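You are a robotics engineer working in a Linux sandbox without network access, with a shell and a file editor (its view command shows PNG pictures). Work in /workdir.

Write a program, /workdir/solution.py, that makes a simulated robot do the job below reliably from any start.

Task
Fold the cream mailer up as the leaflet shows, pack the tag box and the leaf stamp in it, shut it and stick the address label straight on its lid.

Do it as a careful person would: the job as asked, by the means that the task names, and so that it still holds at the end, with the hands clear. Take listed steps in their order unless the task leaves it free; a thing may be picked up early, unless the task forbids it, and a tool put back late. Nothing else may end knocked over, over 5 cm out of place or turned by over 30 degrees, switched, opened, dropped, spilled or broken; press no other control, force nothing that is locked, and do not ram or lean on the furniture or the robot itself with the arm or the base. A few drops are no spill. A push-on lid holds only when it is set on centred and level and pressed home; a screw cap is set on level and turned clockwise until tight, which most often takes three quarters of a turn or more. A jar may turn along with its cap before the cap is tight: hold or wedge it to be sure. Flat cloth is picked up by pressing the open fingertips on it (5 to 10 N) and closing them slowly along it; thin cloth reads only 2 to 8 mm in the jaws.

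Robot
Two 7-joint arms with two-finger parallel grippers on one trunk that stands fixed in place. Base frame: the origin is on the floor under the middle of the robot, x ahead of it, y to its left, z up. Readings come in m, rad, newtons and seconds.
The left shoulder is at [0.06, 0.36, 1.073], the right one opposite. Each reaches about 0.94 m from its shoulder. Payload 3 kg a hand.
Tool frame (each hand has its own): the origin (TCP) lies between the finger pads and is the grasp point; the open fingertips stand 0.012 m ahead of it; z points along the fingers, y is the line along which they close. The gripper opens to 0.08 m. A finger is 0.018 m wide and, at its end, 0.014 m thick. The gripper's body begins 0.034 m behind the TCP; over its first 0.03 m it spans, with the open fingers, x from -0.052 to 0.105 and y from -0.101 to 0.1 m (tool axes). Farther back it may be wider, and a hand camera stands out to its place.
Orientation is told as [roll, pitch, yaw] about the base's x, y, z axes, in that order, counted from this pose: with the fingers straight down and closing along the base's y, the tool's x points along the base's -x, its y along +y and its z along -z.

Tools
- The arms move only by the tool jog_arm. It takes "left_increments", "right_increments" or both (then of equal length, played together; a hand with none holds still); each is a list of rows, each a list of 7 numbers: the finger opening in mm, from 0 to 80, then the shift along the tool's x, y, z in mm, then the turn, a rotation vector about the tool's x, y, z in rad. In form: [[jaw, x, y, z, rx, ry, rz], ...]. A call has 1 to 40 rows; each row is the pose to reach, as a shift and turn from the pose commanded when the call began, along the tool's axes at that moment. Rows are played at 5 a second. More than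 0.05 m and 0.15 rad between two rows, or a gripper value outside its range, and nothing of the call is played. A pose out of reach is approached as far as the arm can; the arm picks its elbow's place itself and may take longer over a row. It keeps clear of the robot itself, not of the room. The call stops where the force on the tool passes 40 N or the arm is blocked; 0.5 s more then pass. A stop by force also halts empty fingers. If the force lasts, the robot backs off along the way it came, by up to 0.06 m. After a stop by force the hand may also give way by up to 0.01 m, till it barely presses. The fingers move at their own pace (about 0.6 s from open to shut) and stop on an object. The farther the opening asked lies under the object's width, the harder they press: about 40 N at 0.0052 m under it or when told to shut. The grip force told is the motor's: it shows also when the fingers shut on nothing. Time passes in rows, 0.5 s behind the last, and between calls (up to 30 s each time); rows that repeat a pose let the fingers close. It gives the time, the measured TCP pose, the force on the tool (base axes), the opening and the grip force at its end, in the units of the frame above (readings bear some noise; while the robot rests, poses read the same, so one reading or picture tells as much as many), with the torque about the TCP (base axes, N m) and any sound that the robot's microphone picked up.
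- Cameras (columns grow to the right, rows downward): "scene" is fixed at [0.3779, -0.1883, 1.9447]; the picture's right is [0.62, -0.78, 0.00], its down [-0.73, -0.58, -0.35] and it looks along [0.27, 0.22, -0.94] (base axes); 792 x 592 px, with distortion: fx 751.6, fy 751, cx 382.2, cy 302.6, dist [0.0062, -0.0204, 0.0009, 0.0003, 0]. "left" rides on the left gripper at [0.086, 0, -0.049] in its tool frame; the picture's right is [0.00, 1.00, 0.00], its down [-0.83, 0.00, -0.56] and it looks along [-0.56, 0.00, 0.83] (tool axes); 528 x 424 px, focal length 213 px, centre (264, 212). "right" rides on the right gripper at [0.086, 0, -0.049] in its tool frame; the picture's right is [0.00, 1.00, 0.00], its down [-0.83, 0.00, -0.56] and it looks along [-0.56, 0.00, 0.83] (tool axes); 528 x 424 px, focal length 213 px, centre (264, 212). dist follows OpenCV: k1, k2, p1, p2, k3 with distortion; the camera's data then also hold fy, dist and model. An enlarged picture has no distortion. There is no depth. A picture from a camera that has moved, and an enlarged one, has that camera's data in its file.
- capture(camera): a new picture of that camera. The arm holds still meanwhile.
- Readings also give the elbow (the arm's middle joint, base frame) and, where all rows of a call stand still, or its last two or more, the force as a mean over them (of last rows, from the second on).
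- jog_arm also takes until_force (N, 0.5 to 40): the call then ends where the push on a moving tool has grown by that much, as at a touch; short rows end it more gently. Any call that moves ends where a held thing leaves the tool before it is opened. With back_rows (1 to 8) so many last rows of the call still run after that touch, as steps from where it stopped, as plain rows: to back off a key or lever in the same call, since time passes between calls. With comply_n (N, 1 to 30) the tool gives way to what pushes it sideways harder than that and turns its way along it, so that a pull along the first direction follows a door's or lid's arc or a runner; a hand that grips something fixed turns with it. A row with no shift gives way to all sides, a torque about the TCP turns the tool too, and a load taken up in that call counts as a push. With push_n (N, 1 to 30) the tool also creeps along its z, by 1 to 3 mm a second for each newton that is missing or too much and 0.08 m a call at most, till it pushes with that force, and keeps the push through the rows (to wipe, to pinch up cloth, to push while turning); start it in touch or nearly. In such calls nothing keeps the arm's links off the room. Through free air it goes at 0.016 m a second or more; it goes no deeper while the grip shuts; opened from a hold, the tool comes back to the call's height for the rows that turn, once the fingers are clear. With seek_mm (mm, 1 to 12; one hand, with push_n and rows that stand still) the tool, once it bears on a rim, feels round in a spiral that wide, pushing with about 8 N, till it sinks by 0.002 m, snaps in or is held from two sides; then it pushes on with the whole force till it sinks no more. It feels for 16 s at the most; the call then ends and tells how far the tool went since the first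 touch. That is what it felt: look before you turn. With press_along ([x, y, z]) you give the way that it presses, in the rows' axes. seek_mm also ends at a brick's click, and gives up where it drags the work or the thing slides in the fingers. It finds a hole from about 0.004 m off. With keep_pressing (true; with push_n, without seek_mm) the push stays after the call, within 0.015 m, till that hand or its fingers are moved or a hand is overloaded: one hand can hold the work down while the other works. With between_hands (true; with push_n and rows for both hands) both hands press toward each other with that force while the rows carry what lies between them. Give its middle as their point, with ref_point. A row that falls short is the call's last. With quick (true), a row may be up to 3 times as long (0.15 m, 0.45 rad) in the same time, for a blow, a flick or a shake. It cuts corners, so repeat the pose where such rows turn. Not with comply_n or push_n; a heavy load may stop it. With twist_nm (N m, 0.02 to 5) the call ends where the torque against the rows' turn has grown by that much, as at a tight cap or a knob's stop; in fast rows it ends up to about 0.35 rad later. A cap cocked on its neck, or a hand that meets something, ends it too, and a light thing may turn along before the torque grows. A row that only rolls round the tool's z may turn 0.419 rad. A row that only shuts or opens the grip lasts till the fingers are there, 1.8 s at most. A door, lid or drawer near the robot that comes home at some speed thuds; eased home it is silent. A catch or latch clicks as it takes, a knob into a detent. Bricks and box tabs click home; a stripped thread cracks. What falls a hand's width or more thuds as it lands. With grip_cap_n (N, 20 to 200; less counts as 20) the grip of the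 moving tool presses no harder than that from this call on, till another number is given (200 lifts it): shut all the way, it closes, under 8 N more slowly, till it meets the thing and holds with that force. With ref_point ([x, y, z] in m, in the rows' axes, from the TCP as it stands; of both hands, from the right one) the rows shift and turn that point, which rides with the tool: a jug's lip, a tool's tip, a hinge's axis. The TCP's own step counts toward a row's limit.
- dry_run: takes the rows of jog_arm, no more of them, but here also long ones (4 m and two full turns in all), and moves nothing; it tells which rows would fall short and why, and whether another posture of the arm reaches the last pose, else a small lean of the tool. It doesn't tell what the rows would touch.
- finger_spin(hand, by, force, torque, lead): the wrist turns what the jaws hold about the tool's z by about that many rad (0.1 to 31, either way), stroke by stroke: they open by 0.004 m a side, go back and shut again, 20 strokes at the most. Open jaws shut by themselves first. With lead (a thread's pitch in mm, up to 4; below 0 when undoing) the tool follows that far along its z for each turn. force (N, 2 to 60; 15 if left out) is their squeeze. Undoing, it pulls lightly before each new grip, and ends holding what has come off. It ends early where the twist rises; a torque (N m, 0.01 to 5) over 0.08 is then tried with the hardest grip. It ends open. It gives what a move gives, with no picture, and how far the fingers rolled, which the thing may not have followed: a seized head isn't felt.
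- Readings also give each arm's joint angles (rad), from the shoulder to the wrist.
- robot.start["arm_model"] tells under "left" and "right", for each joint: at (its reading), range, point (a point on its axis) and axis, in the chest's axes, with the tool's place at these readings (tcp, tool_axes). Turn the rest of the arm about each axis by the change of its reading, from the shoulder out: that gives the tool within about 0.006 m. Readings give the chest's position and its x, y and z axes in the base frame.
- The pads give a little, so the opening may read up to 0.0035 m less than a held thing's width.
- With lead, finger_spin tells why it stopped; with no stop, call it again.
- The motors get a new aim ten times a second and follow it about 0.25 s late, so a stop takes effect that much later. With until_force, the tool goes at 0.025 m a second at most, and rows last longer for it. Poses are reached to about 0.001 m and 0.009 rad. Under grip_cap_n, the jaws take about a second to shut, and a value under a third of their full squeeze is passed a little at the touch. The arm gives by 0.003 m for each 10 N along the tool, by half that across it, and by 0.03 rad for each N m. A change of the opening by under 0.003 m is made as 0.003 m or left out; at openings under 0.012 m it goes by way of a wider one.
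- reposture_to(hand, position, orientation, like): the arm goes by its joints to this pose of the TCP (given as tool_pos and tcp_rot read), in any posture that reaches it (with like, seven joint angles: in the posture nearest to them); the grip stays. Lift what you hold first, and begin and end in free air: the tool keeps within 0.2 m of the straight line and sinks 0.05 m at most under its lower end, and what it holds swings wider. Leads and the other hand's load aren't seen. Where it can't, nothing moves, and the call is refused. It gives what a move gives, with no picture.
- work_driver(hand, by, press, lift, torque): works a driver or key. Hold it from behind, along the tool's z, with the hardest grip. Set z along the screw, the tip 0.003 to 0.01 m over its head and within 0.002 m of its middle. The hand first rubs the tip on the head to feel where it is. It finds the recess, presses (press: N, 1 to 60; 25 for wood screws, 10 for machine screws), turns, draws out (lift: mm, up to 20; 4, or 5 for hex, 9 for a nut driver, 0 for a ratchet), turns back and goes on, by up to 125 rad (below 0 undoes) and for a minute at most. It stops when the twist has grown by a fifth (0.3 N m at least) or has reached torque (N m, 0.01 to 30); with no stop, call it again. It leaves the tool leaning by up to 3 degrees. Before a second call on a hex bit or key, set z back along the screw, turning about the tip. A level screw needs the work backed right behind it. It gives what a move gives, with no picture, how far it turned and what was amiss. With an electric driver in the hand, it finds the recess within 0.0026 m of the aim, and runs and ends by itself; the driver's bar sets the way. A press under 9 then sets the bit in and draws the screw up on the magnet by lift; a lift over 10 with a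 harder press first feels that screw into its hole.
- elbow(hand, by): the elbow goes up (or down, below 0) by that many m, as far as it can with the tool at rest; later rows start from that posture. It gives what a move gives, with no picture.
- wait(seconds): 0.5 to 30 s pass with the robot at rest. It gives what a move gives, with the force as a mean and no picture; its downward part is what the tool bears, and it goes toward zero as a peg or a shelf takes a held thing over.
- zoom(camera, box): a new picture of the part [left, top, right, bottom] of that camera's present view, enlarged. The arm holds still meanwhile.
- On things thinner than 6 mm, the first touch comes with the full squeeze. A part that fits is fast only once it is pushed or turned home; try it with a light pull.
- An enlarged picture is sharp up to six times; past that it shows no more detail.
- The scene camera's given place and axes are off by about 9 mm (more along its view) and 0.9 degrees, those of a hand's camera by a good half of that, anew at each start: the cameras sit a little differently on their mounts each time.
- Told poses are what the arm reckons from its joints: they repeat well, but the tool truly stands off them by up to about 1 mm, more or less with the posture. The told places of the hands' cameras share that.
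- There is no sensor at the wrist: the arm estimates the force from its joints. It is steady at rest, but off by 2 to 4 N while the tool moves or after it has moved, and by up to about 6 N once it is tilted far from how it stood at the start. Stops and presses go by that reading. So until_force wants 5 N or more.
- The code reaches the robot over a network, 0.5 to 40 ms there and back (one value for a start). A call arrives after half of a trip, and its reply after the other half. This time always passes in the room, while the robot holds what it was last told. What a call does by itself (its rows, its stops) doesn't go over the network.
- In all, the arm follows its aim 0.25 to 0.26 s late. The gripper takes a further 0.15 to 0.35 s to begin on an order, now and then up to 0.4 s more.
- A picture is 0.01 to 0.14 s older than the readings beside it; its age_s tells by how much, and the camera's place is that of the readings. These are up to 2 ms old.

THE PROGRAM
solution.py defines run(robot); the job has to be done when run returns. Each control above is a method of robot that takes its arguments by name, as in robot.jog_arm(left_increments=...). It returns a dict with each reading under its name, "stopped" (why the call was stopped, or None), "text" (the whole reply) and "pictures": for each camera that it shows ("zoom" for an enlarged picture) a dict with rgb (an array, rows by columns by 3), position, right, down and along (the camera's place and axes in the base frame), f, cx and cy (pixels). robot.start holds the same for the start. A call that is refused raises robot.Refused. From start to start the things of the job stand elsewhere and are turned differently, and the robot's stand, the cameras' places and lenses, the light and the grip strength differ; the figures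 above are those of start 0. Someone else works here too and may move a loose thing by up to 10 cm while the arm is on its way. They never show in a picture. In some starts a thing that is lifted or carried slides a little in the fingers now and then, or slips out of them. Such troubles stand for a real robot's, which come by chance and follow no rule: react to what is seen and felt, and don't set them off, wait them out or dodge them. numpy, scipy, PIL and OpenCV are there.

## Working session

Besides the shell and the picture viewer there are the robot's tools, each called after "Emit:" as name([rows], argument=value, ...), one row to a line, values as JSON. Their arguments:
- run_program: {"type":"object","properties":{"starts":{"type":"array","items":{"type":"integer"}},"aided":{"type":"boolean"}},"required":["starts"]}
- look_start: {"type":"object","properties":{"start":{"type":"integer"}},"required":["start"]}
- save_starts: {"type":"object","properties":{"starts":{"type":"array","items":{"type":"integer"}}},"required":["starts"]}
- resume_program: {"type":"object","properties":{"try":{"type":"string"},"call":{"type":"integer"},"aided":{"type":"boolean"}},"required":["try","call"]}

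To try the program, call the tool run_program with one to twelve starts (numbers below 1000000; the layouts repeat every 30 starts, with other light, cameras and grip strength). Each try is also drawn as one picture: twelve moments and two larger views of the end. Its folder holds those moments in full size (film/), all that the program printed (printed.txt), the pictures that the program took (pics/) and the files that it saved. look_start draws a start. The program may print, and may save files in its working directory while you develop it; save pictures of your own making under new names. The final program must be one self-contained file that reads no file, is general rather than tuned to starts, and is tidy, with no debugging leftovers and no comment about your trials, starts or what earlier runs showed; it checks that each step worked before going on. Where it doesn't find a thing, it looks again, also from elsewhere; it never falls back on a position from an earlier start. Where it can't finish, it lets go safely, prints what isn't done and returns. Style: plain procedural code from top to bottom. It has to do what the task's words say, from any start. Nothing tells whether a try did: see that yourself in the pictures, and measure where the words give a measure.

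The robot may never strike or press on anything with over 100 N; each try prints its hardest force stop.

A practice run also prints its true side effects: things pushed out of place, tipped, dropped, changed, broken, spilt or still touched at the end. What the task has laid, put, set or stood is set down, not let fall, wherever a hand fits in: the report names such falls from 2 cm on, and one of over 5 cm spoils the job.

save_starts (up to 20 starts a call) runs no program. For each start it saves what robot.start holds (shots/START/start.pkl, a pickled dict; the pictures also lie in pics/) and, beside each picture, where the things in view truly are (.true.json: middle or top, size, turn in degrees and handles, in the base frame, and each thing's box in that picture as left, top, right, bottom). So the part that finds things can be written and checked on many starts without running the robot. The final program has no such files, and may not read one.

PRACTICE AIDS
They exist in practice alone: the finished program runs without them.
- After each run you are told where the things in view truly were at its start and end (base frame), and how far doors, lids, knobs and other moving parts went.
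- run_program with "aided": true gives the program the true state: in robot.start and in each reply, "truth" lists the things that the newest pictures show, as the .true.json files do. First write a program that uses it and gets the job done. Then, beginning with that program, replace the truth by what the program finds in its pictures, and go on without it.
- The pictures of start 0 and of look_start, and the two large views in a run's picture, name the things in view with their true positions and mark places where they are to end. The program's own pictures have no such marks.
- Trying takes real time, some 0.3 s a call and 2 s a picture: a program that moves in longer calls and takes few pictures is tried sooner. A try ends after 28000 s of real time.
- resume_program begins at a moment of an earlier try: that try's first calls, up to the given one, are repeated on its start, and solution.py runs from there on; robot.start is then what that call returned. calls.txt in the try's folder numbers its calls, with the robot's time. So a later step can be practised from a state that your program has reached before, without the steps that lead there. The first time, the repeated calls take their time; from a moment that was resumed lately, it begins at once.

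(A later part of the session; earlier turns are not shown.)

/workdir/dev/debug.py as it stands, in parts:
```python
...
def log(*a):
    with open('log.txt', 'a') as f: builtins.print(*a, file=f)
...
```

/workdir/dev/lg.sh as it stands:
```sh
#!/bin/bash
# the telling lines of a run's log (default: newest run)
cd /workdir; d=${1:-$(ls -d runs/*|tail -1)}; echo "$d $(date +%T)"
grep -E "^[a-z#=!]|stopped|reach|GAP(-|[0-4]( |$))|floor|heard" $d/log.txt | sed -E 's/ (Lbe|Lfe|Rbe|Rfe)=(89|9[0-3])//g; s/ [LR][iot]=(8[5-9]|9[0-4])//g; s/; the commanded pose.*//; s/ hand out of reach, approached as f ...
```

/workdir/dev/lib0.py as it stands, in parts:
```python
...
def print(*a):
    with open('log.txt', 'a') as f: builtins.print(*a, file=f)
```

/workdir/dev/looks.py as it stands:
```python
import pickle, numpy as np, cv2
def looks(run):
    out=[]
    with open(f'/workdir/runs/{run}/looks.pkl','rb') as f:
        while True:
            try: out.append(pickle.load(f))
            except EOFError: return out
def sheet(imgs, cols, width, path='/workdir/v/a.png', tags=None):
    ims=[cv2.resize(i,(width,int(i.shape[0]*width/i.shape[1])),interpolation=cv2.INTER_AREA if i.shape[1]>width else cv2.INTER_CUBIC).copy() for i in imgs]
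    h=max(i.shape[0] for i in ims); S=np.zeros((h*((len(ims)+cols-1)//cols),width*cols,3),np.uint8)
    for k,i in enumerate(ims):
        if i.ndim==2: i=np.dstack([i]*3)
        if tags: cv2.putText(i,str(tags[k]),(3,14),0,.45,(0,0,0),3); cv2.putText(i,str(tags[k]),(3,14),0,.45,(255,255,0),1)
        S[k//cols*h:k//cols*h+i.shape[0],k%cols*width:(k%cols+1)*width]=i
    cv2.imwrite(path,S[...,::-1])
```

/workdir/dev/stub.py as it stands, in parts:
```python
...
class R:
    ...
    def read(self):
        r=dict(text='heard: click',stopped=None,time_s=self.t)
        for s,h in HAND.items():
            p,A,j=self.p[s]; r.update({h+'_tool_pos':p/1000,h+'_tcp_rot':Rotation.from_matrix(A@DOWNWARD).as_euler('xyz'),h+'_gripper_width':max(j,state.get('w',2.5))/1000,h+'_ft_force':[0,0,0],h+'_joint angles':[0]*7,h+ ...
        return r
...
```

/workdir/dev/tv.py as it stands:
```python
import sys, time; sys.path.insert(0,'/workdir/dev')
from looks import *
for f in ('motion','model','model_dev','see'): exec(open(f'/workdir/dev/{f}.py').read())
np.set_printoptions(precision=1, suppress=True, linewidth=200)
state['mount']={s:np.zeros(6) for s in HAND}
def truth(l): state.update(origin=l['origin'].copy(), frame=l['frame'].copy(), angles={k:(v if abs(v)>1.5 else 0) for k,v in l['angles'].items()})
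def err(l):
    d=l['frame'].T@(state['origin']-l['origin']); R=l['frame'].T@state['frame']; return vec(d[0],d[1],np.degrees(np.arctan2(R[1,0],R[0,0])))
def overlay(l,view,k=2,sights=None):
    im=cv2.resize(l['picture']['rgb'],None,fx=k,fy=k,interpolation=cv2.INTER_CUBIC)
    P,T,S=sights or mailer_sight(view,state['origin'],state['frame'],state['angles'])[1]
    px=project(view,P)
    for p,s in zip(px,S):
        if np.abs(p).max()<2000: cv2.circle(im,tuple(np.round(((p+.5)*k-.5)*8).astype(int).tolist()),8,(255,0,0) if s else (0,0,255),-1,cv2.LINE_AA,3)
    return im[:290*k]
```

```bash
cd /workdir; for s in 46; do dev/lg.sh runs/056_start$s | cut -c1-170 | grep -vE "^look#.* err\[ ?-?[0-2]\.[0-9]? +-?[0-2]\.[0-9]? +-?[01]\.[0-9]?\] *$" | awk '/stand the front/{p=1} /raise the back/{p=0} p||/^==|FAIL|TROUB|mounts/' | head -40; done; awk '/raise the back/{p=1} p' runs/056_start46/log.txt | sed -E 's/ (Lbe|Lfe|Rbe|Rfe)=(89|9[0-3])//g; s/ tilt 0//; s/  +/ /g' | head -110 | cut -c1-170
```

```text
== find the blank
== slide it within reach
== measure it
mounts {1: array([ 0.4, 0.1, -10.5, 0.1, -0.4, -0.3]), -1: array([-1.2, -2.4, 3.9, 0.4, 0.3, 0.3])} share 0.99 [0.2 1.5 0. ]
== crease its left side
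== crease its right side
== stand the front wall up
look#22 l share 1.00 front=0 err[ 2. 0.8 -0. ] true 0
 floor 0.8 height 0.6 slack -5.62
# hold d[ 5. -0.8] dyaw -1.2 F=46 Ri=37 Rt=4
look#23 l share 1.00 front=21 err[1.4 0.3 0.3] true 22
# hold d[-1.4 0.8] dyaw -0.9 F=147 Lfe=-28 Rfe=-28 Ri=37 Rt=4
look#24 l share 0.82 front=87 err[2.5 0.7 0.3] true 88
== fold the right front ear in
look#25 r share 0.95 ('front ear', -1)=-14 err[ 1.4 2.2 -0.2] true -13
# hold d[-1.4 -2.2] dyaw -0.4 z1 F=90 Lfe=-13 Li=41 Rfe=152 Ri=37 Rt=3
look#26 r share 0.95 ('front ear', -1)=90 err[0.6 1.8 0.3] true 90
== fold the left front ear in
look#27 l share 0.93 ('front ear', 1)=-14 err[2. 0.7 0.2] true -13
# hold d[-3.1 0.2] dyaw 0.4 z1 F=90 Lfe=151 Li=41 Ri=37 Rt=3
look#28 l share 0.92 ('front ear', 1)=89 err[ 0.8 1.2 -0.2] true 90
== raise the back wall and lock the left side
== lock the right side
!! TROUBLE a side wall does not lock
== raise the back wall and lock the left side
 t358 L[-20 150 200] j69.6
 t359 R[-59 -71 119] j33.9
 t360 R[-59 -58 50] j33.9
 t361 R[-59 -58 49] j2.9
look#29 l share 0.92 back=0 err[ 1.5 1. -0.1] true 0
 t366 L[124 89 130] j33.6
 t367 L[124 89 130] j33.6
 t368 L[92 89 42] j33.6
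 t370 L[92 89 43] j2.9
 t373 L[42 91 53] e[-0.1 0.5 2. ] F[3 2 4] j2.9
# hold d[-3.5 -1.1] dyaw 0.5 z1 B=54 F=91 Li=41
 t378 L[41 90 51] j33.9
 t380 L[75 90 52] j33.9
 t382 L[75 90 52] j2.9
 t385 L[18 90 38] e[-0.6 -0.3 3.2] F[-1 0 8] j2.9 GAP10
# hold d[-2.5 -1.1] dyaw 0.1 z1 B=86 F=90 Li=41
 t390 R[-61 -58 50] j27.8 (lF[0 0 6]) GAP10
 t391 R[-62 -72 109] j27.8 (lF[-1 1 7])
 t393 R[ 30 -206 196] j63.8 (lF[-1 1 6])
 t395 R[ 61 -86 158] j63.8 (lF[-1 0 7])
 t396 R[ 60 -86 158] j2.9 (lF[-2 0 6])
 t398 R[ 62 -86 158] e[ 0.8 -0.5 11.1] F[-2 -2 22] j2.9 (lF[1 1 6])
 t400 L[14 89 39] e[-4.4 -1. 3.6] j33.9 (rF[ 2 0 18])
 t401 L[-1 89 98] j33.9 (rF[ 4 2 17])
 t403 L[-31 150 160] j69.9 (rF[ 2 1 17])
 t404 R[ 64 -86 157] e[ 2.7 -0.1 10.2] F[ 4 2 15] j2.9 right hand out of reach, approached as far as the arm can: row 1
look#30 l share 0.93 err[1.7 1. 0.5] 
 t407 L[ -7 179 47] j69.9 (rF[ 3 -1 16])
 t408 L[ -6 179 46] j2.6 (rF[ 3 -1 16])
 t412 L[ -7 74 111] F[-2 5 -1] j2.9 (rF[ 3 -2 14])
# hold d[-1.7 -2. ] dyaw 0.5 z2 tilt 1 F=88 Li=23 Lo=90 Rwg=2 lid=10
 t418 L[ -6 74 112] j60.0 (rF[ 4 0 15])
 t420 L[ -7 123 148] j70.2 (rF[ 4 -1 16])
 t421 L[ -7 213 100] e[-0.5 -1.4 0.2] j70.2 (rF[ 4 1 16])
 t424 L[-6 87 76] j69.9 (rF[ 4 1 16])
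 t426 L[-6 78 48] j35.1 (rF[ 4 1 15])
 t429 L[-6 89 33] e[-0.4 -1.4 1.7] F[-1 -3 3] j16.8 (rF[ 3 2 15])
 t430 L[-7 91 32] e[-1.4 0.4 0.8] j11.3 stopped in row 1 (left hand): the held thing left the tool; the commanded pose is now the measured one
 t431 R[ 64 -85 157] e[1.5 1. 9.9] F[ 1 0 16] j2.9
 t432 L[-7 92 32] F[-4 4 3] j10.4 (rF[ 1 0 16])
 t434 L[-6 92 31] e[0.3 1. 9.9] F[-10 7 26] j9.9 (rF[ 0 0 15])
 t436 L[-6 92 31] e[ 0.5 1. 12.6] F[-13 6 33] j10.1 (rF[ 0 0 15])
# hold d[-0.7 1.1] dyaw -1.5 z0 B=83 F=88 Li=112 Lo=90 Lt=68 lid=7
 t440 L[-5 92 31] e[ 1.5 1.2 12.9] ea1.3 j12.8 (rF[ 0 0 15])
 t441 L[-4 92 31] e[ 1.6 1.3 12.9] ea1.3 j12.8 (rF[ 0 0 15])
 t442 L[-3 91 31] e[ 2.9 0.6 15.6] F[-2 0 5] j12.8 stopped in row 3 (left hand): force 40 N
 t444 R[ 64 -86 157] e[1.6 0.5 9.8] F[ 0 0 19] j2.9 (lF[-3 0 5])
# hold d[0.3 1.1] dyaw -2.5 z0 B=82 F=88 Li=112 Lo=90 Lt=64 lid=7
 t448 L[-3 92 31] e[0.3 1.2 0.1] F[-3 2 5] j9.6 (rF[ 0 0 19])
 t450 L[-3 92 30] e[ 2.9 1.6 11.9] F[-5 2 31] j10.1 (rF[ 0 0 18])
 heard: click, click
# hold d[0.3 1.1] dyaw -2.5 z0 B=84 F=88 Li=100 Lo=90 Lt=80 lid=6
 t455 L[-2 93 29] e[ 3.8 2. 11.5] j11.9 (rF[ 0 -1 20])
 t456 L[-2 93 29] e[ 3.9 2. 11.5] j11.9 (rF[ 0 -1 19])
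 t457 L[-3 91 28] e[ 3.5 0.6 12.9] F[-2 2 33] j12.2 (rF[-1 1 19])
# hold d[0.3 1.1] dyaw -2.5 z0 B=84 F=88 Li=91 Lo=90 Lt=90 lid=5
 t462 L[ -7 91 146] j60.3 (rF[ 0 1 18])
 t465 L[-51 270 211] j60.3 (rF[ 1 0 19])
 t466 L[-50 270 213] j60.3 (rF[ 1 0 18])
 t468 R[ 64 -86 157] e[ 1.7 0. 10.1] j39.7
 t469 R[ 61 -138 198] e[-0.4 1. -1.7] j39.7
 t471 R[ -50 -270 212] j59.7
== lock the right side
 t473 L[-10 112 262] j80.0
look#31 l share 0.78 err[ 0.6 2.3 -0.2] 
 t476 L[-59 87 120] j33.9
 t477 L[-59 61 51] j33.9
 t478 L[-59 61 53] j2.9
 t479 L[-59 61 52] e[ 0.3 -0.1 5. ] F[-3 -1 17] j2.9
 t483 R[ -30 -150 159] j69.9 (lF[-3 -2 17])
 t484 L[-59 61 52] e[ 0.4 -0. 4.8] F[-3 -1 16] j2.9 left hand out of reach, approached as far as the arm can: row 1
look#32 r share 0.93 err[ 0.7 0.9 -0.2] 
 t486 R[ -6 -179 46] j69.9 (lF[-2 -2 16])
 t488 R[ -6 -178 46] j2.6 (lF[-2 -1 16])
 t492 R[ -6 -95 106] e[ 0.4 -21.5 -5.3] j2.6 (lF[-2 0 15]) sw10/0.8,0.6,-2.5 sw-19/0.1,1.5,0.9 arms172(1.9,2.9) GAP11 right hand out of reach, approached as far as the ar
 t492 L[-59 63 50] e[0.6 0.8 2.7] F[-1 0 23] j2.9
# hold d[ 0.3 -0.9] dyaw -0.0 z2 tilt 1 F=90 Li=91 Lo=90 Lt=88 Ri=33 Ro=74 Rt=4
 t499 R[ -6 -96 107] j59.7 (lF[-1 -1 20])
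 t500 R[ -7 -124 148] e[-0.7 0.2 1.3] j69.6 (lF[-1 0 21])
 t501 R[ -6 -214 102] e[ 0. -0.1 1.8] j69.6 (lF[-1 -1 22])
 t505 R[ -7 -87 76] j69.6 (lF[-1 -1 21])
 t507 R[ -6 -79 49] e[-0.4 -0.3 1.4] j35.1 (lF[-1 0 20])
 t509 R[ -7 -88 36] e[-1.1 2.9 4.6] F[1 7 6] j17.1 (lF[-1 0 20])
 t510 R[ -7 -89 34] e[-1.3 1.6 2.8] F[1 4 5] j13.3 (lF[-1 0 20])
 t512 R[ -7 -90 31] e[-0.6 0.7 10.3] F[-5 -5 19] j11.0 (lF[ 0 0 19])
 t513 R[ -6 -90 31] e[-0.4 0.8 13.1] F[-6 -7 23] j11.0 (lF[ 0 0 18])
 t514 R[ -6 -90 31] e[-0.2 0.9 15.9] F[-8 -7 28] j11.3 (lF[ 0 1 18])
 t516 R[ -6 -90 30] e[ 0.1 0.7 17.1] F[-6 -7 30] j11.9 (lF[ 0 0 18])
# hold d[ 0.3 -0.9] dyaw -0.0 z0 F=90 Li=91 Lo=90 Lt=88 Ri=107 Ro=90 Rt=70
 t520 R[ -6 -91 31] e[ 0.4 -0.1 17.8] j12.5 (lF[-2 0 20])
 t521 R[ -5 -89 29] e[ 0.8 1.6 18.1] ea1.3 F[-7 -9 31] j12.8 (lF[ 0 1 17])
# hold d[ 0.3 -0.9] dyaw 0.0 z0 F=90 Li=91 Lo=90 Lt=88 Ri=107 Ro=90 Rt=70
 t525 R[ -5 -89 29] e[ 1. 1.3 18.1] F[-6 -8 31] j11.3 (lF[-1 1 18])
 t526 R[ -5 -89 29] e[ 1. 1.4 18.1] F[-7 -9 31] j11.3 (lF[ 1 1 16])
# hold d[0.3 0.1] dyaw 0.3 z0 F=90 Li=91 Lo=90 Lt=88 Ri=108 Ro=90 Rt=69
 t531 R[ -4 -90 31] e[ 1.6 0.5 19.3] j12.5 (lF[-2 1 19])
 t532 R[ -4 -90 31] e[ 1.6 0.5 19.3] j12.5 (lF[-2 1 19])
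 t533 R[ -4 -88 30] e[ 1.8 2.1 21.4] ea1.3 F[-4 -9 35] j13.0 (lF[ 0 2 17])
# hold d[0.3 0.1] dyaw 0.3 z0 F=90 Li=92 Lo=90 Lt=88 Ri=106 Ro=90 Rt=70
 t536 R[ -4 -89 30] e[ 1.9 2. 21.4] F[-6 -9 37] j11.9 (lF[ 0 2 17])
 t537 R[ -4 -89 30] e[ 2. 2. 21.4] F[-5 -9 36] j11.9 (lF[ 0 2 17])
# hold d[0.3 0.1] dyaw 0.3 z0 F=90 Li=92 Lo=90 Lt=88 Ri=107 Ro=90 Rt=69
 t542 R[ -3 -89 30] e[ 3.1 1.3 22. ] j12.5 (lF[-2 1 19])
 t543 R[ -3 -89 30] e[ 3. 1.3 22. ] j12.5 (lF[-2 1 19])
 t544 R[ -2 -88 30] e[ 4.4 2.9 24.7] ea1.4 F[1 1 5] j12.8 stopped in row 3 (right hand): force 42 N
# hold d[2.2 1.2] dyaw 0.3 z0 F=90 Li=92 Lo=90 Lt=88 Ri=108 Ro=90 Rt=68
 t548 R[ -7 -90 146] e[-0.5 0.2 -1.3] j60.3 (lF[-2 -1 5])
 t550 R[ -7 -214 99] j70.2 (lF[-2 0 6])
 t553 R[ -6 -87 74] j70.2
```

```bash
cd /workdir; dev/lg.sh runs/056_start59 | cut -c1-200 | head -40
```

```text
runs/056_start59 20:47:55
== find the blank
 t1 L[-80 65 339] j79.9 left SHORT: row 1
 t2 R[ 42 -367 283] j79.9 right SHORT: row 1
find#1 True share 0.99 [648.1 304.4] 30.3 [-0.7 6.6 0.3] None
== slide it within reach
find#2 True share 0.99 [648.3 300.7] 30.5 [-2.3 3.3 0.5] [583.1 240.1 740. ]
find#3 True share 1.00 [540.6 214.7] 17.9 [-4. 2. 0.5] [583.1 240.1 740. ]
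find#4 True share 0.99 [626.6 235. ] 15.3 [-3.5 4.1 0.4] [583.1 240.1 740. ]
find#5 True share 0.99 [559.4 228. ] 9.7 [-3.3 2.6 0.7] [583.1 240.1 740. ]
find#6 True share 0.98 [607. 236.7] 8.4 [-3.5 4.2 0.7] [583.1 240.1 740. ]
find#7 True share 1.00 [569.3 233.8] 5.4 [-3.4 3.1 0.5] [583.1 240.1 740. ]
find#8 True share 0.99 [596.4 237.7] 4.7 [-3.4 3. 0.4] [583.1 240.1 740. ]
find#9 True share 1.00 [574.6 237.6] 3.3 [-4.3 2.8 0.5] [583.1 240.1 740. ]
find#10 True share 0.99 [591.6 238.6] 3.1 [-3.2 2.7 0.6] [583.1 240.1 740. ]
find#11 True share 0.99 [577.2 238.7] 2.2 [-4.7 3.8 0.7] [583.1 240.1 740. ]
== measure it
find#15 True share 1.00 [576.6 239.5] 2.3 [-5.2 4.7 0.3] [583.1 240.1 740. ]
find#19 True share 0.99 [573.2 236.2] 1.3 [-8.8 1.5 -0.7] [583.1 240.1 740. ]
mounts {1: array([ 1.7, 2.3, -0.3, -0.3, -0.9, -0.1]), -1: array([ 1.9, -1.2, 4.3, -0.4, -0.3, -0.7])} share 0.57 [-7.5 0.8 -0.3]
!! TROUBLE the pictures of the blank do not agree
find#20 True share 0.97 [581.9 235. ] 1.8 [-0.1 0. 0.3] [583.1 240.1 740. ]
find#24 True share 0.98 [581.4 235.7] 1.8 [-0.6 0.7 -0.2] [583.1 240.1 740. ]
find#28 True share 0.99 [574.3 235.9] 1.7 [-7.6 1.2 -0.3] [583.1 240.1 740. ]
mounts {1: array([ 1.7, 2.6, -0.4, -0.2, -0.8, -0.2]), -1: array([ 1.9, -1.3, 4.6, -0.4, -0.4, -0.6])} share 0.57 [-7.5 1. -0.4]
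!! TROUBLE the pictures of the blank do not agree
find#29 True share 0.97 [582. 235.2] 1.8 [0. 0.2 0.3] [583.1 240.1 740. ]
find#33 True share 1.00 [581.7 236. ] 1.9 [-0.2 1.1 -0.1] [583.1 240.1 740. ]
find#37 True share 1.00 [574.3 235.2] 1.7 [-7.7 0.4 -0.3] [583.1 240.1 740. ]
mounts {1: array([ 1.9, 2.1, -0.5, -0.3, -0.8, -0.2]), -1: array([ 1.8, -1.1, 4.5, -0.4, -0.3, -0.8])} share 0.57 [-7.6 0.9 -0.2]
Stopped: the pictures of the blank do not agree. Not done: measure it; crease its left side; crease its right side; stand the front wall up; fold the right front ear in; fold the left front ear in; ra
```

```bash
cd /workdir; for s in 43 56 61; do echo "---- $s"; awk '/raise the back/{p=1} /pack the tag/{p=0} p' runs/056_start$s/log.txt | sed -E 's/ (Lbe|Lfe|Rbe|Rfe)=(89|9[0-3])//g; s/ tilt 0//; s/  +/ /g; s/\[ /[/g; s/; the commanded.*//; s/ \([lr]F[^)]*\)//' | awk '/^ t[0-9]+ [LR]\[-?[0-9]+ -?(8[0-9]|9[0-9]) (2[0-9]|3[0-9])\].* j(9|1[0-9])/ || /^[#=!l]|heard|reach/' | cut -c1-140; done
```

```text
---- 43
== raise the back wall and lock the left side
look#33 l share 0.86 back=0 err[-0.6 0.1 -0.2] true 0
# hold d[-2.4 -0.3] dyaw 0.8 z1 B=54 F=91 Li=40
# hold d[-1.4 -0.2] dyaw 0.5 z1 B=86 F=90 Li=40
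 t453 R[64 -87 156] e[3.3 -0.7 9.5] F[3 0 18] j2.6 right hand out of reach, approached as far as the arm can: row 1
look#34 l share 0.87 err[-0.9 -0.6 -0.2] 
# hold d[-1.1 0.5] dyaw 0.9 z3 tilt 1 B=81 F=88 Li=22 Lo=90 lid=11
 t478 L[-6 89 35] e[-0.1 -1.7 4.5] j16.5 stopped in row 8 (left hand): the held thing left the tool
 t480 L[-6 90 32] e[0. -0.5 1.2] F[1 -4 4] j16.8
 t481 L[-6 91 32] j10.9
 t483 L[-6 92 31] e[0.1 1.3 9.9] F[-4 3 28] j10.2
 t484 L[-6 92 31] e[0.1 1.3 11.9] F[-5 3 34] j10.2
# hold d[-1.2 2.4] dyaw -0.1 z0 B=82 F=88 Li=115 Lo=90 Lt=63 lid=8
 t490 L[-6 92 31] e[0.5 1.4 12.4] F[1 -3 2] j11.9
 t490 L[-6 92 31] e[0.5 1.4 12.4] F[1 -3 2] j11.9
 t492 L[-4 92 31] e[1.6 1. 15.2] F[3 -1 6] j11.9 stopped in row 3 (left hand): force 42 N
# hold d[0.8 2.6] dyaw -1.1 z0 B=82 F=88 Li=116 Lo=90 Lt=60 lid=8
 t497 L[-5 93 31] F[1 2 5] j9.2
 t500 L[-5 92 30] e[1.3 1.7 11.2] F[-1 7 36] j9.2
# hold d[0.8 2.6] dyaw -0.1 z0 B=83 F=88 Li=102 Lo=90 Lt=78 lid=7
 t504 L[-5 92 30] e[1.5 1.6 11.3] j12.5
 t505 L[-5 92 30] e[1.5 1.5 11.2] j12.5
 t506 L[-4 91 29] e[2.1 0.9 13.1] F[1 0 6] j12.5 heard: click, click stopped in row 3 (left hand): force 40 N
# hold d[1.8 1.7] dyaw -0.1 z0 B=85 F=88 Li=100 Lo=90 Lt=80 lid=4
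== lock the right side
look#35 l share 0.76 err[-0.5 0.9 -0.4] 
look#36 r share 0.89 err[-2.2 0. -0.1] 
# hold d[2.1 1. ] dyaw -0.2 z2 tilt 1 F=91 Li=100 Lo=90 Lt=79 Ri=22 Ro=90
 t562 R[-7 -87 36] e[-0.9 3.1 4.6] j14.9 stopped in row 8 (right hand): the held thing left the tool
 t563 R[-7 -88 35] e[-0.9 2.8 3.7] F[-2 5 7] j14.5
 t565 R[-6 -90 33] e[-0.4 0.8 2.2] F[-2 0 5] j10.6
 t567 R[-5 -90 30] e[0.5 0.5 9.3] F[-4 -2 18] j9.9
 t568 R[-5 -90 30] e[0.6 0.5 12.2] F[-6 -5 24] j9.9
 t570 R[-5 -90 29] e[0.9 0.9 14.2] F[-6 -7 29] j10.6
 t571 R[-5 -90 29] e[1. 1. 16.3] F[-7 -8 31] j10.6
# hold d[2.2 -0. ] dyaw -0.5 z0 F=90 Li=100 Lo=90 Lt=79 Ri=109 Ro=90 Rt=70
 t576 R[-5 -89 30] e[1.3 1.3 17.1] F[1 3 4] j11.9
 t576 R[-5 -89 30] e[1.3 1.2 17.1] F[1 3 4] j11.9
 t578 R[-4 -88 30] e[1.9 3. 19.9] ea1.3 F[2 1 6] j12.2 stopped in row 3 (right hand): force 40 N
# hold d[3. 2.] dyaw -0.1 z0 F=90 Li=100 Lo=90 Lt=79 Ri=110 Ro=90 Rt=66
 t582 R[-4 -89 29] F[1 -2 7] j9.2
 t585 R[-4 -89 28] e[2.2 1.8 15.2] F[-4 -7 32] j9.2 heard: click, click
# hold d[3. 2.] dyaw 0.2 z0 F=90 Li=100 Lo=90 Lt=79 Ri=100 Ro=90 Rt=81
 t590 R[-4 -89 28] e[1.8 1.4 15.6] j12.5
 t591 R[-4 -89 28] e[1.8 1.4 15.6] j12.5
 t592 R[-4 -87 27] e[2. 3.1 17.1] F[-4 -6 32] j12.5
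# hold d[3.1 1. ] dyaw 0.2 z0 F=90 Li=100 Lo=90 Lt=79 Ri=91 Ro=90 Rt=90
---- 56
== raise the back wall and lock the left side
look#38 l share 0.86 back=0 err[-1.4 0.4 -0.4] true -0
# hold d[1.4 -0.4] dyaw 0.7 z1 B=51 F=90 Li=42 Rfe=85
# hold d[1.4 -0.4] dyaw 0.4 z1 B=86 F=90 Li=42 Rfe=85
 t504 R[-58 -73 109] e[-88. 132.6 -86.5] ea33.0 j27.7 sw-20/2.1,0.2,-1.6 sw48/-1.2,0.7,0.1 arms105(1.9,3.9) right hand out of reach, approac
look#39 l share 0.75 err[-1.9 0.8 -0.2] 
# hold d[-0.1 -0.9] dyaw 1.2 z1 F=87 Li=23 Lo=90 lid=12
 t542 L[-5 87 35] e[1.3 -3.6 4.2] F[2 -11 13] j16.8
 t544 L[-5 90 32] F[2 -2 5] j10.9
 t546 L[-5 90 31] e[1.1 -0.4 9.6] F[-2 -3 33] j9.8
# hold d[0.8 1.2] dyaw 0.2 z0 B=82 F=87 Li=119 Lo=90 Lt=60 lid=8
 t550 L[-5 90 31] e[0.7 -0.5 10.1] j12.3
 t551 L[-5 90 31] e[0.9 -0.6 10.3] j12.3
 t552 L[-5 90 30] e[1.3 -0.3 12.2] F[1 0 5] j12.3 stopped in row 3 (left hand): force 44 N
# hold d[0.8 1.2] dyaw 0.2 z0 B=82 F=87 Li=114 Lo=90 Lt=63 lid=8
 t557 L[-5 91 31] F[0 2 6] j9.0
 t559 L[-5 91 30] e[1.4 0.5 9.3] F[0 4 33] j9.0
# hold d[0.8 1.2] dyaw 0.2 z0 B=82 F=87 Li=116 Lo=90 Lt=64 lid=8
 t563 L[-5 91 31] e[0.9 0.1 9.6] j12.0
 t564 L[-5 91 31] e[1. 0.2 9.5] j12.0
 t565 L[-4 91 30] e[1.8 0.3 12.2] F[-3 0 9] j12.0 stopped in row 3 (left hand): force 43 N
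# hold d[1.8 2.2] dyaw 0.2 z0 B=82 F=87 Li=113 Lo=90 Lt=64 lid=8
 t570 L[-4 91 30] F[0 0 4] j9.2
 t572 L[-4 91 29] e[1.9 1. 8.2] F[0 2 32] j9.5
 heard: click, click
# hold d[1.8 1.2] dyaw 0.2 z0 B=84 F=88 Li=100 Lo=90 Lt=80 lid=6
 t577 L[-4 92 29] e[2. 1.3 8. ] j12.3
 t578 L[-4 92 29] e[2.1 1.2 8.1] j12.3
 t579 L[-4 90 27] e[1.6 -0.2 9.4] F[1 2 33] j12.3
# hold d[1.8 1.2] dyaw 0.2 z0 B=84 F=88 Li=91 Lo=90 Lt=90 lid=6
== lock the right side
look#40 l share 0.69 err[-0.6 0.9 0.1] VISION FAIL
 t607 L[-58 62 52] e[0.8 0.3 5. ] F[0 -3 17] j2.8 left hand out of reach, approached as far as the arm can: row 1
look#41 r share 0.91 err[-1.9 -0.5 0.3] 
 t615 R[-6 -104 104] e[-0. -30.2 -7.6] F[0 -7 -3] j2.5 sw9/1.1,0.4,-2.7 sw15/-0.5,1.2,1.3 arms163(1.9,2.9) GAP11 right hand out of reach, ap
# hold d[1.9 0.5] dyaw -0.1 z1 tilt 1 F=90 Li=91 Lo=90 Lt=88 Rfe=88 Ri=44 Ro=65 Rt=3
 t633 R[-7 -88 34] e[-1.3 2.9 2.7] j16.0 stopped in row 8 (right hand): the held thing left the tool
 t634 R[-7 -89 32] e[-0.7 1.6 1.5] F[-2 3 2] j16.2
 t636 R[-6 -90 31] j10.4
 t638 R[-6 -90 30] e[0.3 0.1 9.3] F[-5 -8 18] j9.5
 t639 R[-6 -90 30] e[0.4 0.2 12.1] F[-7 -11 25] j9.5
 t640 R[-5 -91 28] e[0.9 -0.1 13.1] F[-7 -12 28] j9.5 heard: click, click
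# hold d[0.9 -0.5] dyaw -0.4 z0 F=90 Li=91 Lo=90 Lt=88 Ri=99 Ro=90 Rt=81
 t645 R[-5 -91 29] e[1. -0.1 13.6] j12.3
 t646 R[-5 -90 29] e[1. 0. 13.6] j12.3
 t647 R[-5 -88 27] e[1.3 2.1 15.2] F[-4 -8 28] j12.6
 t648 R[-5 -88 27] e[1.3 2.2 17.3] F[-5 -10 33] j12.6
# hold d[1.9 0.5] dyaw -0.4 z0 F=90 Li=91 Lo=90 Lt=88 Ri=91 Ro=90 Rt=89
---- 61
== raise the back wall and lock the left side
look#35 l share 0.91 back=0 err[0.1 -0.1 0. ] true -0
# hold d[-2.1 -0. ] dyaw 0.6 z1 B=54 F=91 Li=40
# hold d[-1.1 0. ] dyaw 0.3 z1 B=86 F=90 Li=40
 t473 R[64 -86 157] e[3.2 -0.1 9.8] F[0 0 19] j2.8 right hand out of reach, approached as far as the arm can: row 1
look#36 l share 0.75 err[0.6 -0.9 -0.1] 
# hold d[-1.6 0.8] dyaw 0.1 z2 tilt 1 F=81 Lbe=94 Lfe=94 Li=23 Lo=91 Lt=-2 lid=11
 t497 L[-5 89 34] e[0.5 -1.5 2.9] F[0 -5 6] j17.3
 t498 L[-7 91 32] e[-0.6 0.5 1.2] j11.8
 t500 L[-6 92 31] e[-0.5 1.3 10.1] F[-10 4 25] j10.3
 t501 L[-6 92 31] e[-0.4 1.4 12.9] F[-12 3 32] j10.2
# hold d[-1.8 2.8] dyaw 0.1 z0 B=82 F=82 Li=118 Lo=90 Lt=60 lid=8
 t507 L[-5 92 31] e[0.7 1.4 13.3] j11.9
 t508 L[-5 92 31] e[0.7 1.4 13.3] j11.9
 t509 L[-5 91 30] e[1.4 0.5 15.3] F[-9 1 34] j12.6
# hold d[-0.8 2.9] dyaw -0.9 z0 B=83 F=83 Li=106 Lo=90 Lt=69 lid=7
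 t512 L[-5 91 30] e[1.5 0.6 14.8] F[-7 0 33] j12.4
 t513 L[-4 91 30] e[1.7 0.6 14.8] F[-8 1 34] j12.4
# hold d[-0.8 2.9] dyaw -0.9 z0 B=83 F=83 Li=106 Lo=90 Lt=70 lid=7
 t518 L[-4 93 31] e[2.4 2.6 15.7] j12.6
 t518 L[-4 93 31] e[2.4 2.6 15.7] j12.6
 t520 L[-2 93 30] e[3.9 2.4 18.3] F[-2 -1 4] j12.6 stopped in row 3 (left hand): force 43 N
# hold d[0.2 2.9] dyaw -0.9 z0 B=83 F=83 Li=111 Lo=90 Lt=66 Rwg=-2 lid=8
 t525 L[-3 93 30] j9.4
 t528 L[-2 93 30] e[3.6 2.2 14.6] F[-5 7 36] j9.4
# hold d[0.2 2.9] dyaw -0.9 z0 B=83 F=83 Li=103 Lo=90 Lt=77 lid=7
 t533 L[-2 93 30] e[3.6 2.3 14.9] j12.4
 t534 L[-2 93 30] e[3.6 2.3 14.9] j12.4
 t535 L[-1 92 29] e[4.8 1.1 17. ] F[-2 -1 4] j12.4 heard: click, click stopped in row 3 (left hand): force 42 N
# hold d[0.2 2.9] dyaw -0.9 z1 B=85 F=88 Li=100 Lo=90 Lt=79 lid=5
== lock the right side
look#37 l share 0.80 err[0.3 -0.1 0. ] 
 t563 L[-59 62 52] e[0.5 0.4 4.4] F[-2 1 12] j2.9 left hand out of reach, approached as far as the arm can: row 1
look#38 r share 0.87 err[-1.3 -1.1 0.2] 
 t570 R[-6 -105 105] e[0.3 -31.3 -6.2] j2.5 sw-8/1.2,0.8,-2.6 sw-14/0.0,1.3,0.9 arms166(1.9,2.9) GAP12 right hand out of reach, approached a
# hold d[1.3 1.1] dyaw 0.1 z1 F=90 Li=101 Lo=90 Lt=78 Ri=49 Ro=59 Rt=6
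 t588 R[-6 -89 31] e[-0. 1.9 -0.4] j16.1
# hold d[1.3 1.1] dyaw -0.2 z0 F=90 Li=101 Lo=90 Lt=78 Ri=32 Ro=10
# hold d[1.3 1.1] dyaw 0.1 z0 F=91 Li=101 Lo=90 Lt=78 Rfe=94 Ri=32 Ro=2
# hold d[1.3 1.1] dyaw 0.1 z0 F=91 Li=101 Lo=90 Lt=78 Rfe=95 Ri=33
# hold d[1.3 1.1] dyaw 0.1 z0 F=91 Li=101 Lo=90 Lt=78 Ri=33
# hold d[1.3 1.1] dyaw 0.1 z0 F=91 Li=101 Lo=90 Lt=78 Ri=33
# hold d[1.2 2.1] dyaw 0.1 z0 F=90 Li=101 Lo=90 Lt=78 Ri=33
 t642 R[-7 -90 30] j15.6
# hold d[1.2 2.1] dyaw 0.1 z0 F=91 Li=101 Lo=90 Lt=78 Ri=33 Ro=8
# hold d[1.2 2.1] dyaw 0.1 z0 F=91 Li=101 Lo=90 Lt=78 Rfe=94 Ri=33 Ro=2
# hold d[1.2 2.1] dyaw 0.1 z0 F=91 Li=101 Lo=90 Lt=78 Rfe=94 Ri=33
# hold d[1.3 1.1] dyaw 0.1 z0 F=91 Li=101 Lo=90 Lt=78 Ri=33
# hold d[1.3 1.1] dyaw 0.1 z0 F=91 Li=101 Lo=90 Lt=78 Ri=33
# hold d[1.2 2.1] dyaw -0.2 z0 F=90 Li=101 Lo=90 Lt=78 Ri=33
 t695 R[-7 -91 30] j15.7
# hold d[1.3 1.1] dyaw -0.2 z0 F=90 Li=101 Lo=90 Lt=78 Ri=33 Ro=7
# hold d[1.3 1.1] dyaw 0.1 z0 F=91 Li=101 Lo=90 Lt=78 Ri=33
# hold d[1.2 2.1] dyaw 0.1 z0 F=91 Li=101 Lo=90 Lt=78 Ri=33
# hold d[1.2 2.1] dyaw -0.2 z0 F=90 Li=101 Lo=90 Lt=78 Ri=33
# hold d[1.2 2.1] dyaw 0.1 z0 F=90 Li=101 Lo=90 Lt=78 Ri=33
# hold d[1.3 1.1] dyaw 0.1 z0 F=90 Li=101 Lo=90 Lt=78 Ri=33
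!! TROUBLE a side wall does not lock
look#40 l share 0.75 err[0.5 0.5 -0.1] 
look#41 l share 0.75 err[1.1 0. 0.1] 
look#42 l share 0.79 err[0.7 0.2 0.1] 
 t790 L[-58 62 52] e[0.6 0.5 4.5] F[-4 -1 13] j2.9 left hand out of reach, approached as far as the arm can: row 1
look#43 r share 0.79 err[-0.4 -1.2 0.5] 
 t798 R[-6 -103 105] e[0.4 -29.1 -6.4] F[1 2 -4] j2.8 sw-5/1.3,0.7,-2.6 sw-13/-0.0,1.2,0.8 arms167(1.9,2.9) GAP12 right hand out of reach, a
# hold d[1.4 0.2] dyaw -0.5 z4 tilt 2 F=91 Li=102 Lo=90 Lt=78 Rfe=88 Ri=39 Ro=68 Rt=3
 t815 R[-7 -86 35] e[-1.1 4.2 4.2] j17.3 stopped in row 8 (right hand): the held thing left the tool
 t816 R[-6 -88 33] e[0.3 3. 2.2] F[-3 5 4] j17.9
 t818 R[-6 -89 31] F[-3 4 0] j10.7
 t820 R[-5 -89 30] e[1.2 1.5 9.3] F[-7 -2 18] j9.8
 t821 R[-5 -89 30] e[1.3 1.6 12.3] F[-9 -4 22] j9.8
 t822 R[-5 -89 30] e[1.5 1.7 14.8] F[-9 -4 27] j10.1
 t823 R[-5 -89 30] e[1.5 1.6 17.4] F[-10 -5 32] j10.3
# hold d[2.4 1.2] dyaw 0.1 z1 F=90 Li=102 Lo=90 Lt=78 Ri=109 Ro=90 Rt=69
 t828 R[-4 -88 30] e[1.8 2.6 17.8] j11.6
 t829 R[-4 -88 30] e[1.8 2.6 17.8] j11.8
 t830 R[-4 -87 29] e[1.9 4. 20.1] F[-11 -5 36] j12.8
# hold d[2.5 2.2] dyaw 0.1 z1 F=89 Li=102 Lo=90 Lt=78 Ri=107 Ro=90 Rt=70
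 t834 R[-4 -87 29] e[2.2 3.2 19.9] F[-11 -5 36] j11.5
 t835 R[-4 -87 29] e[2.3 3.2 19.9] F[-11 -5 36] j11.5
# hold d[2.5 2.2] dyaw 0.1 z1 F=89 Li=102 Lo=90 Lt=78 Ri=107 Ro=90 Rt=70
 t840 R[-4 -88 30] e[2.3 3. 21.1] j12.0
 t841 R[-4 -88 30] e[2.3 3. 21.1] j12.0
 t842 R[-2 -86 30] e[3.5 4.1 23.5] F[-1 1 5] j12.2 stopped in row 3 (right hand): force 44 N
# hold d[3.5 2.2] dyaw 0.1 z1 F=90 Li=102 Lo=90 Lt=78 Ri=108 Ro=90 Rt=68
 t846 R[-2 -87 30] F[0 -2 5] j9.5
 t850 R[-2 -87 27] e[4.2 3. 17.9] F[0 0 36] j10.6 heard: click, click
# hold d[3.5 3.2] dyaw 0.1 z1 F=90 Li=102 Lo=90 Lt=78 Ri=91 Ro=90 Rt=90
 t855 R[-2 -88 28] e[4.5 2.2 18.2] F[-1 0 4] j11.6
 t856 R[-2 -88 28] e[4.5 2.2 18.2] F[-1 0 4] j11.6
 t857 R[-1 -86 28] e[5. 4.1 21.3] ea1.2 F[-2 -2 5] j11.9 stopped in row 3 (right hand): force 43 N
# hold d[4.5 3.2] dyaw 0.4 z1 F=90 Li=102 Lo=90 Lt=78 Ri=90 Ro=90 Rt=89
```

```bash
cd /workdir; nproc; free -g | head -2; cat dev/kin.py; cat > /tmp/t1.py <<'E'
exec(open('dev/tv.py').read())
import re
for run in ('056_start43','056_start56','056_start61','056_start46','056_start47'):
    L=looks(run)
    for line in open(f'runs/{run}/log.txt'):
        m=re.match(r'look#(\d+) \w share (\S+)',line)
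        if m and float(m.group(2))<0.84:
            l=L[int(m.group(1))]; b=l['belief']['angles']
            print(run[-2:],line.strip()[:40],l['names'],{(k if isinstance(k,str) else k[0]+'LR'[k[1]<0]):(round(b[k]),round(v)) for k,v in l['angles'].items() if abs(b[k]-v)>3.5})
E
python3 /tmp/t1.py
```

```text
2
               total        used        free      shared  buff/cache   available
Mem:               3           0           3           0           0           3


# ---------------------------------------------------------------- arm postures

def arm_points(s, joints):
    """Points on the seven joint axes, then the TCP and the tool's axes, for given joint angles."""
    model = state['arms'][HAND[s]]
    spin, shift, points = np.eye(3), np.zeros(3), []
    for angle, rest, point, axis in zip(joints, model['at'], model['point'], model['axis']):
        point = 1000 * np.array(point)
        points.append(spin @ point + shift)
        step = Rotation.from_rotvec(unit(axis) * (angle - rest)).as_matrix()
        spin, shift = spin @ step, spin @ (point - step @ point) + shift
    points.append(spin @ (1000 * np.array(model['tcp'])) + shift)
    origin, chest = state['chest']
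    return np.array(points) @ chest.T + origin, chest @ spin @ np.array(model['tool_axes']).T


def posture_for(s, pose, swivel=10.0):
    """Joint angles that reach a pose with the elbow up and swung outward by about `swivel` degrees."""
    limits = np.array(state['arms'][HAND[s]]['range'])

    def misfit(joints):
        points, axes = arm_points(s, joints)
        along = unit(points[4] - points[0])
        outward = s * unit(np.cross(W, along))
        elbow = points[3] - points[0]
        swung = np.degrees(np.arctan2(elbow @ outward, elbow @ (s * np.cross(along, outward))))
        twist = Rotation.from_matrix(axes.T @ pose[1]).as_rotvec()
        return np.r_[points[7] - pose[0], 300 * twist, 0.1 * (swung - swivel), 0.3 * joints[[0, 2, 4]]]

    fits = [least_squares(misfit, [0.2, 0.4, 0.0, 2.0, 0.0, 0.7, roll], bounds=(limits[:, 0] + 0.1, limits[:, 1] - 0.1), max_nfev=40) for roll in (0.0, -2.0)]
    return min(fits, key=lambda fit: fit.cost).x
43 look#26 l share 0.79 front=3 err[ 0.1 -1 ('front',) {}
43 look#28 l share 0.78 front=86 err[ 0.7 - ('front',) {'front': (21, 87), 'front earL': (0, -13), 'front earR': (0, -13)}
43 look#35 l share 0.76  err[-0.5  0.9 -0.4 () {'lid': (5, 1), 'topL': (90, 80), 'innerL': (90, 100)}
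43 look#39 r share 0.74  err[ 0.1 -1.  -0.3 () {'topL': (90, 79), 'innerL': (90, 100)}
43 look#45 l share 0.80 tuck=0 err[ 0.5 -0. ('tuck',) {'topL': (90, 79), 'innerL': (91, 100)}
43 look#46 l share 0.80 tuck=72 err[ 0.4  0 ('tuck',) {'tuck': (0, 72), 'topL': (90, 79), 'innerL': (91, 100)}
43 look#47 l share 0.72 ('wing', 1)=0 err[  (('wing', 1),) {'topL': (90, 79), 'innerL': (91, 100)}
43 look#48 l share 0.56 ('wing', 1)=94 err[ (('wing', 1),) {'topL': (90, 79), 'innerL': (91, 100), 'wingL': (0, 92)}
43 look#49 r share 0.75 ('wing', -1)=0 err[ (('wing', -1),) {}
43 look#50 r share 0.75 ('wing', -1)=92 err (('wing', -1),) {'wingR': (0, 91)}
43 look#51 l share 0.79 lid=0 err[-0.2  0.1 ('lid',) {}
43 look#52 l share 0.79 tuck=69 err[-0.1 -0 ('tuck',) {}
56 look#29 l share 0.82 front=21 err[-0.6 - ('front',) {'front': (0, 21)}
56 look#30 l share 0.80 front=86 err[ 0.5 - ('front',) {'front': (21, 87), 'front earL': (0, -12), 'front earR': (0, -12)}
56 look#32 r share 0.80 ('front ear', -1)=9 (('front ear', -1),) {'front earL': (0, -12), 'front earR': (-12, 144)}
56 look#34 l share 0.79  err[-1.1  0.  -0.2 () {'front earL': (0, -12), 'front earR': (144, 86)}
56 look#35 l share 0.79  err[-1.6  0.2  0.  () {'front earL': (0, -12), 'front earR': (144, 86)}
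56 look#39 l share 0.75  err[-1.9  0.8 -0.2 () {'back': (85, 80), 'lid': (5, 12), 'front earR': (144, 85)}
56 look#40 l share 0.69  err[-0.6  0.9  0.1 () {'lid': (5, 1), 'front earR': (144, 85)}
56 look#50 l share 0.80 tuck=0 err[-0.9  1. ('tuck',) {}
56 look#51 l share 0.79 tuck=70 err[-0.2  0 ('tuck',) {'tuck': (0, 69)}
56 look#52 l share 0.74 ('wing', 1)=0 err[- (('wing', 1),) {}
56 look#53 l share 0.69 ('wing', 1)=95 err[ (('wing', 1),) {'wingL': (0, 92)}
56 look#54 r share 0.75 ('wing', -1)=0 err[ (('wing', -1),) {}
56 look#55 r share 0.75 ('wing', -1)=92 err (('wing', -1),) {'wingR': (0, 92)}
56 look#56 l share 0.79 lid=0 err[-0.7  1.  ('lid',) {}
56 look#57 l share 0.80 tuck=69 err[-0.8  0 ('tuck',) {}
61 look#36 l share 0.75  err[ 0.6 -0.9 -0.1 () {'back': (85, 80), 'lid': (5, 11)}
61 look#37 l share 0.80  err[ 0.3 -0.1  0.  () {'lid': (5, 1), 'topL': (90, 78), 'innerL': (90, 101)}
61 look#40 l share 0.75  err[ 0.5  0.5 -0.1 () {'topL': (90, 78), 'innerL': (90, 101), 'innerR': (42, 33)}
61 look#41 l share 0.75  err[1.1 0.  0.1] () {'topL': (90, 78), 'innerL': (90, 101), 'innerR': (42, 33)}
61 look#42 l share 0.79  err[0.7 0.2 0.1] () {'topL': (90, 78), 'innerL': (90, 101), 'innerR': (42, 33)}
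61 look#43 r share 0.79  err[-0.4 -1.2  0.5 () {'topL': (90, 78), 'innerL': (90, 101), 'innerR': (43, 33)}
61 look#46 r share 0.79  err[ 0.9 -1.1  0.3 () {'topL': (90, 78), 'innerL': (90, 102)}
61 look#58 l share 0.76 ('wing', 1)=0 err[  (('wing', 1),) {'topL': (89, 77), 'innerL': (91, 102)}
61 look#59 l share 0.74 ('wing', 1)=97 err[ (('wing', 1),) {'topL': (89, 77), 'innerL': (91, 102), 'wingL': (0, 93)}
61 look#60 r share 0.75 ('wing', -1)=2 err[ (('wing', -1),) {'topL': (89, 77), 'innerL': (91, 103), 'wingL': (97, 93)}
61 look#61 r share 0.74 ('wing', -1)=90 err (('wing', -1),) {'topL': (89, 77), 'innerL': (91, 103), 'wingL': (97, 93), 'wingR': (2, 91)}
46 look#24 l share 0.82 front=87 err[2.5 0. ('front',) {'front': (21, 88), 'front earL': (0, -13), 'front earR': (0, -13)}
46 look#31 l share 0.78  err[ 0.6  2.3 -0.2 () {'lid': (5, 1), 'innerR': (40, 37)}
47 look#28 l share 0.82 front=4 err[-0.   0 ('front',) {'topR': (0, 4), 'innerR': (41, 38)}
47 look#30 l share 0.83 front=77 err[0.8 0. ('front',) {'front': (22, 77), 'topR': (0, 4), 'innerR': (41, 37)}
47 look#40 l share 0.83  err[0.4 0.8 0.1] () {'front': (90, 78), 'topR': (0, 4)}
47 look#43 l share 0.82  err[1.3 0.8 0.2] () {'front': (89, 78), 'topR': (0, 4)}
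```

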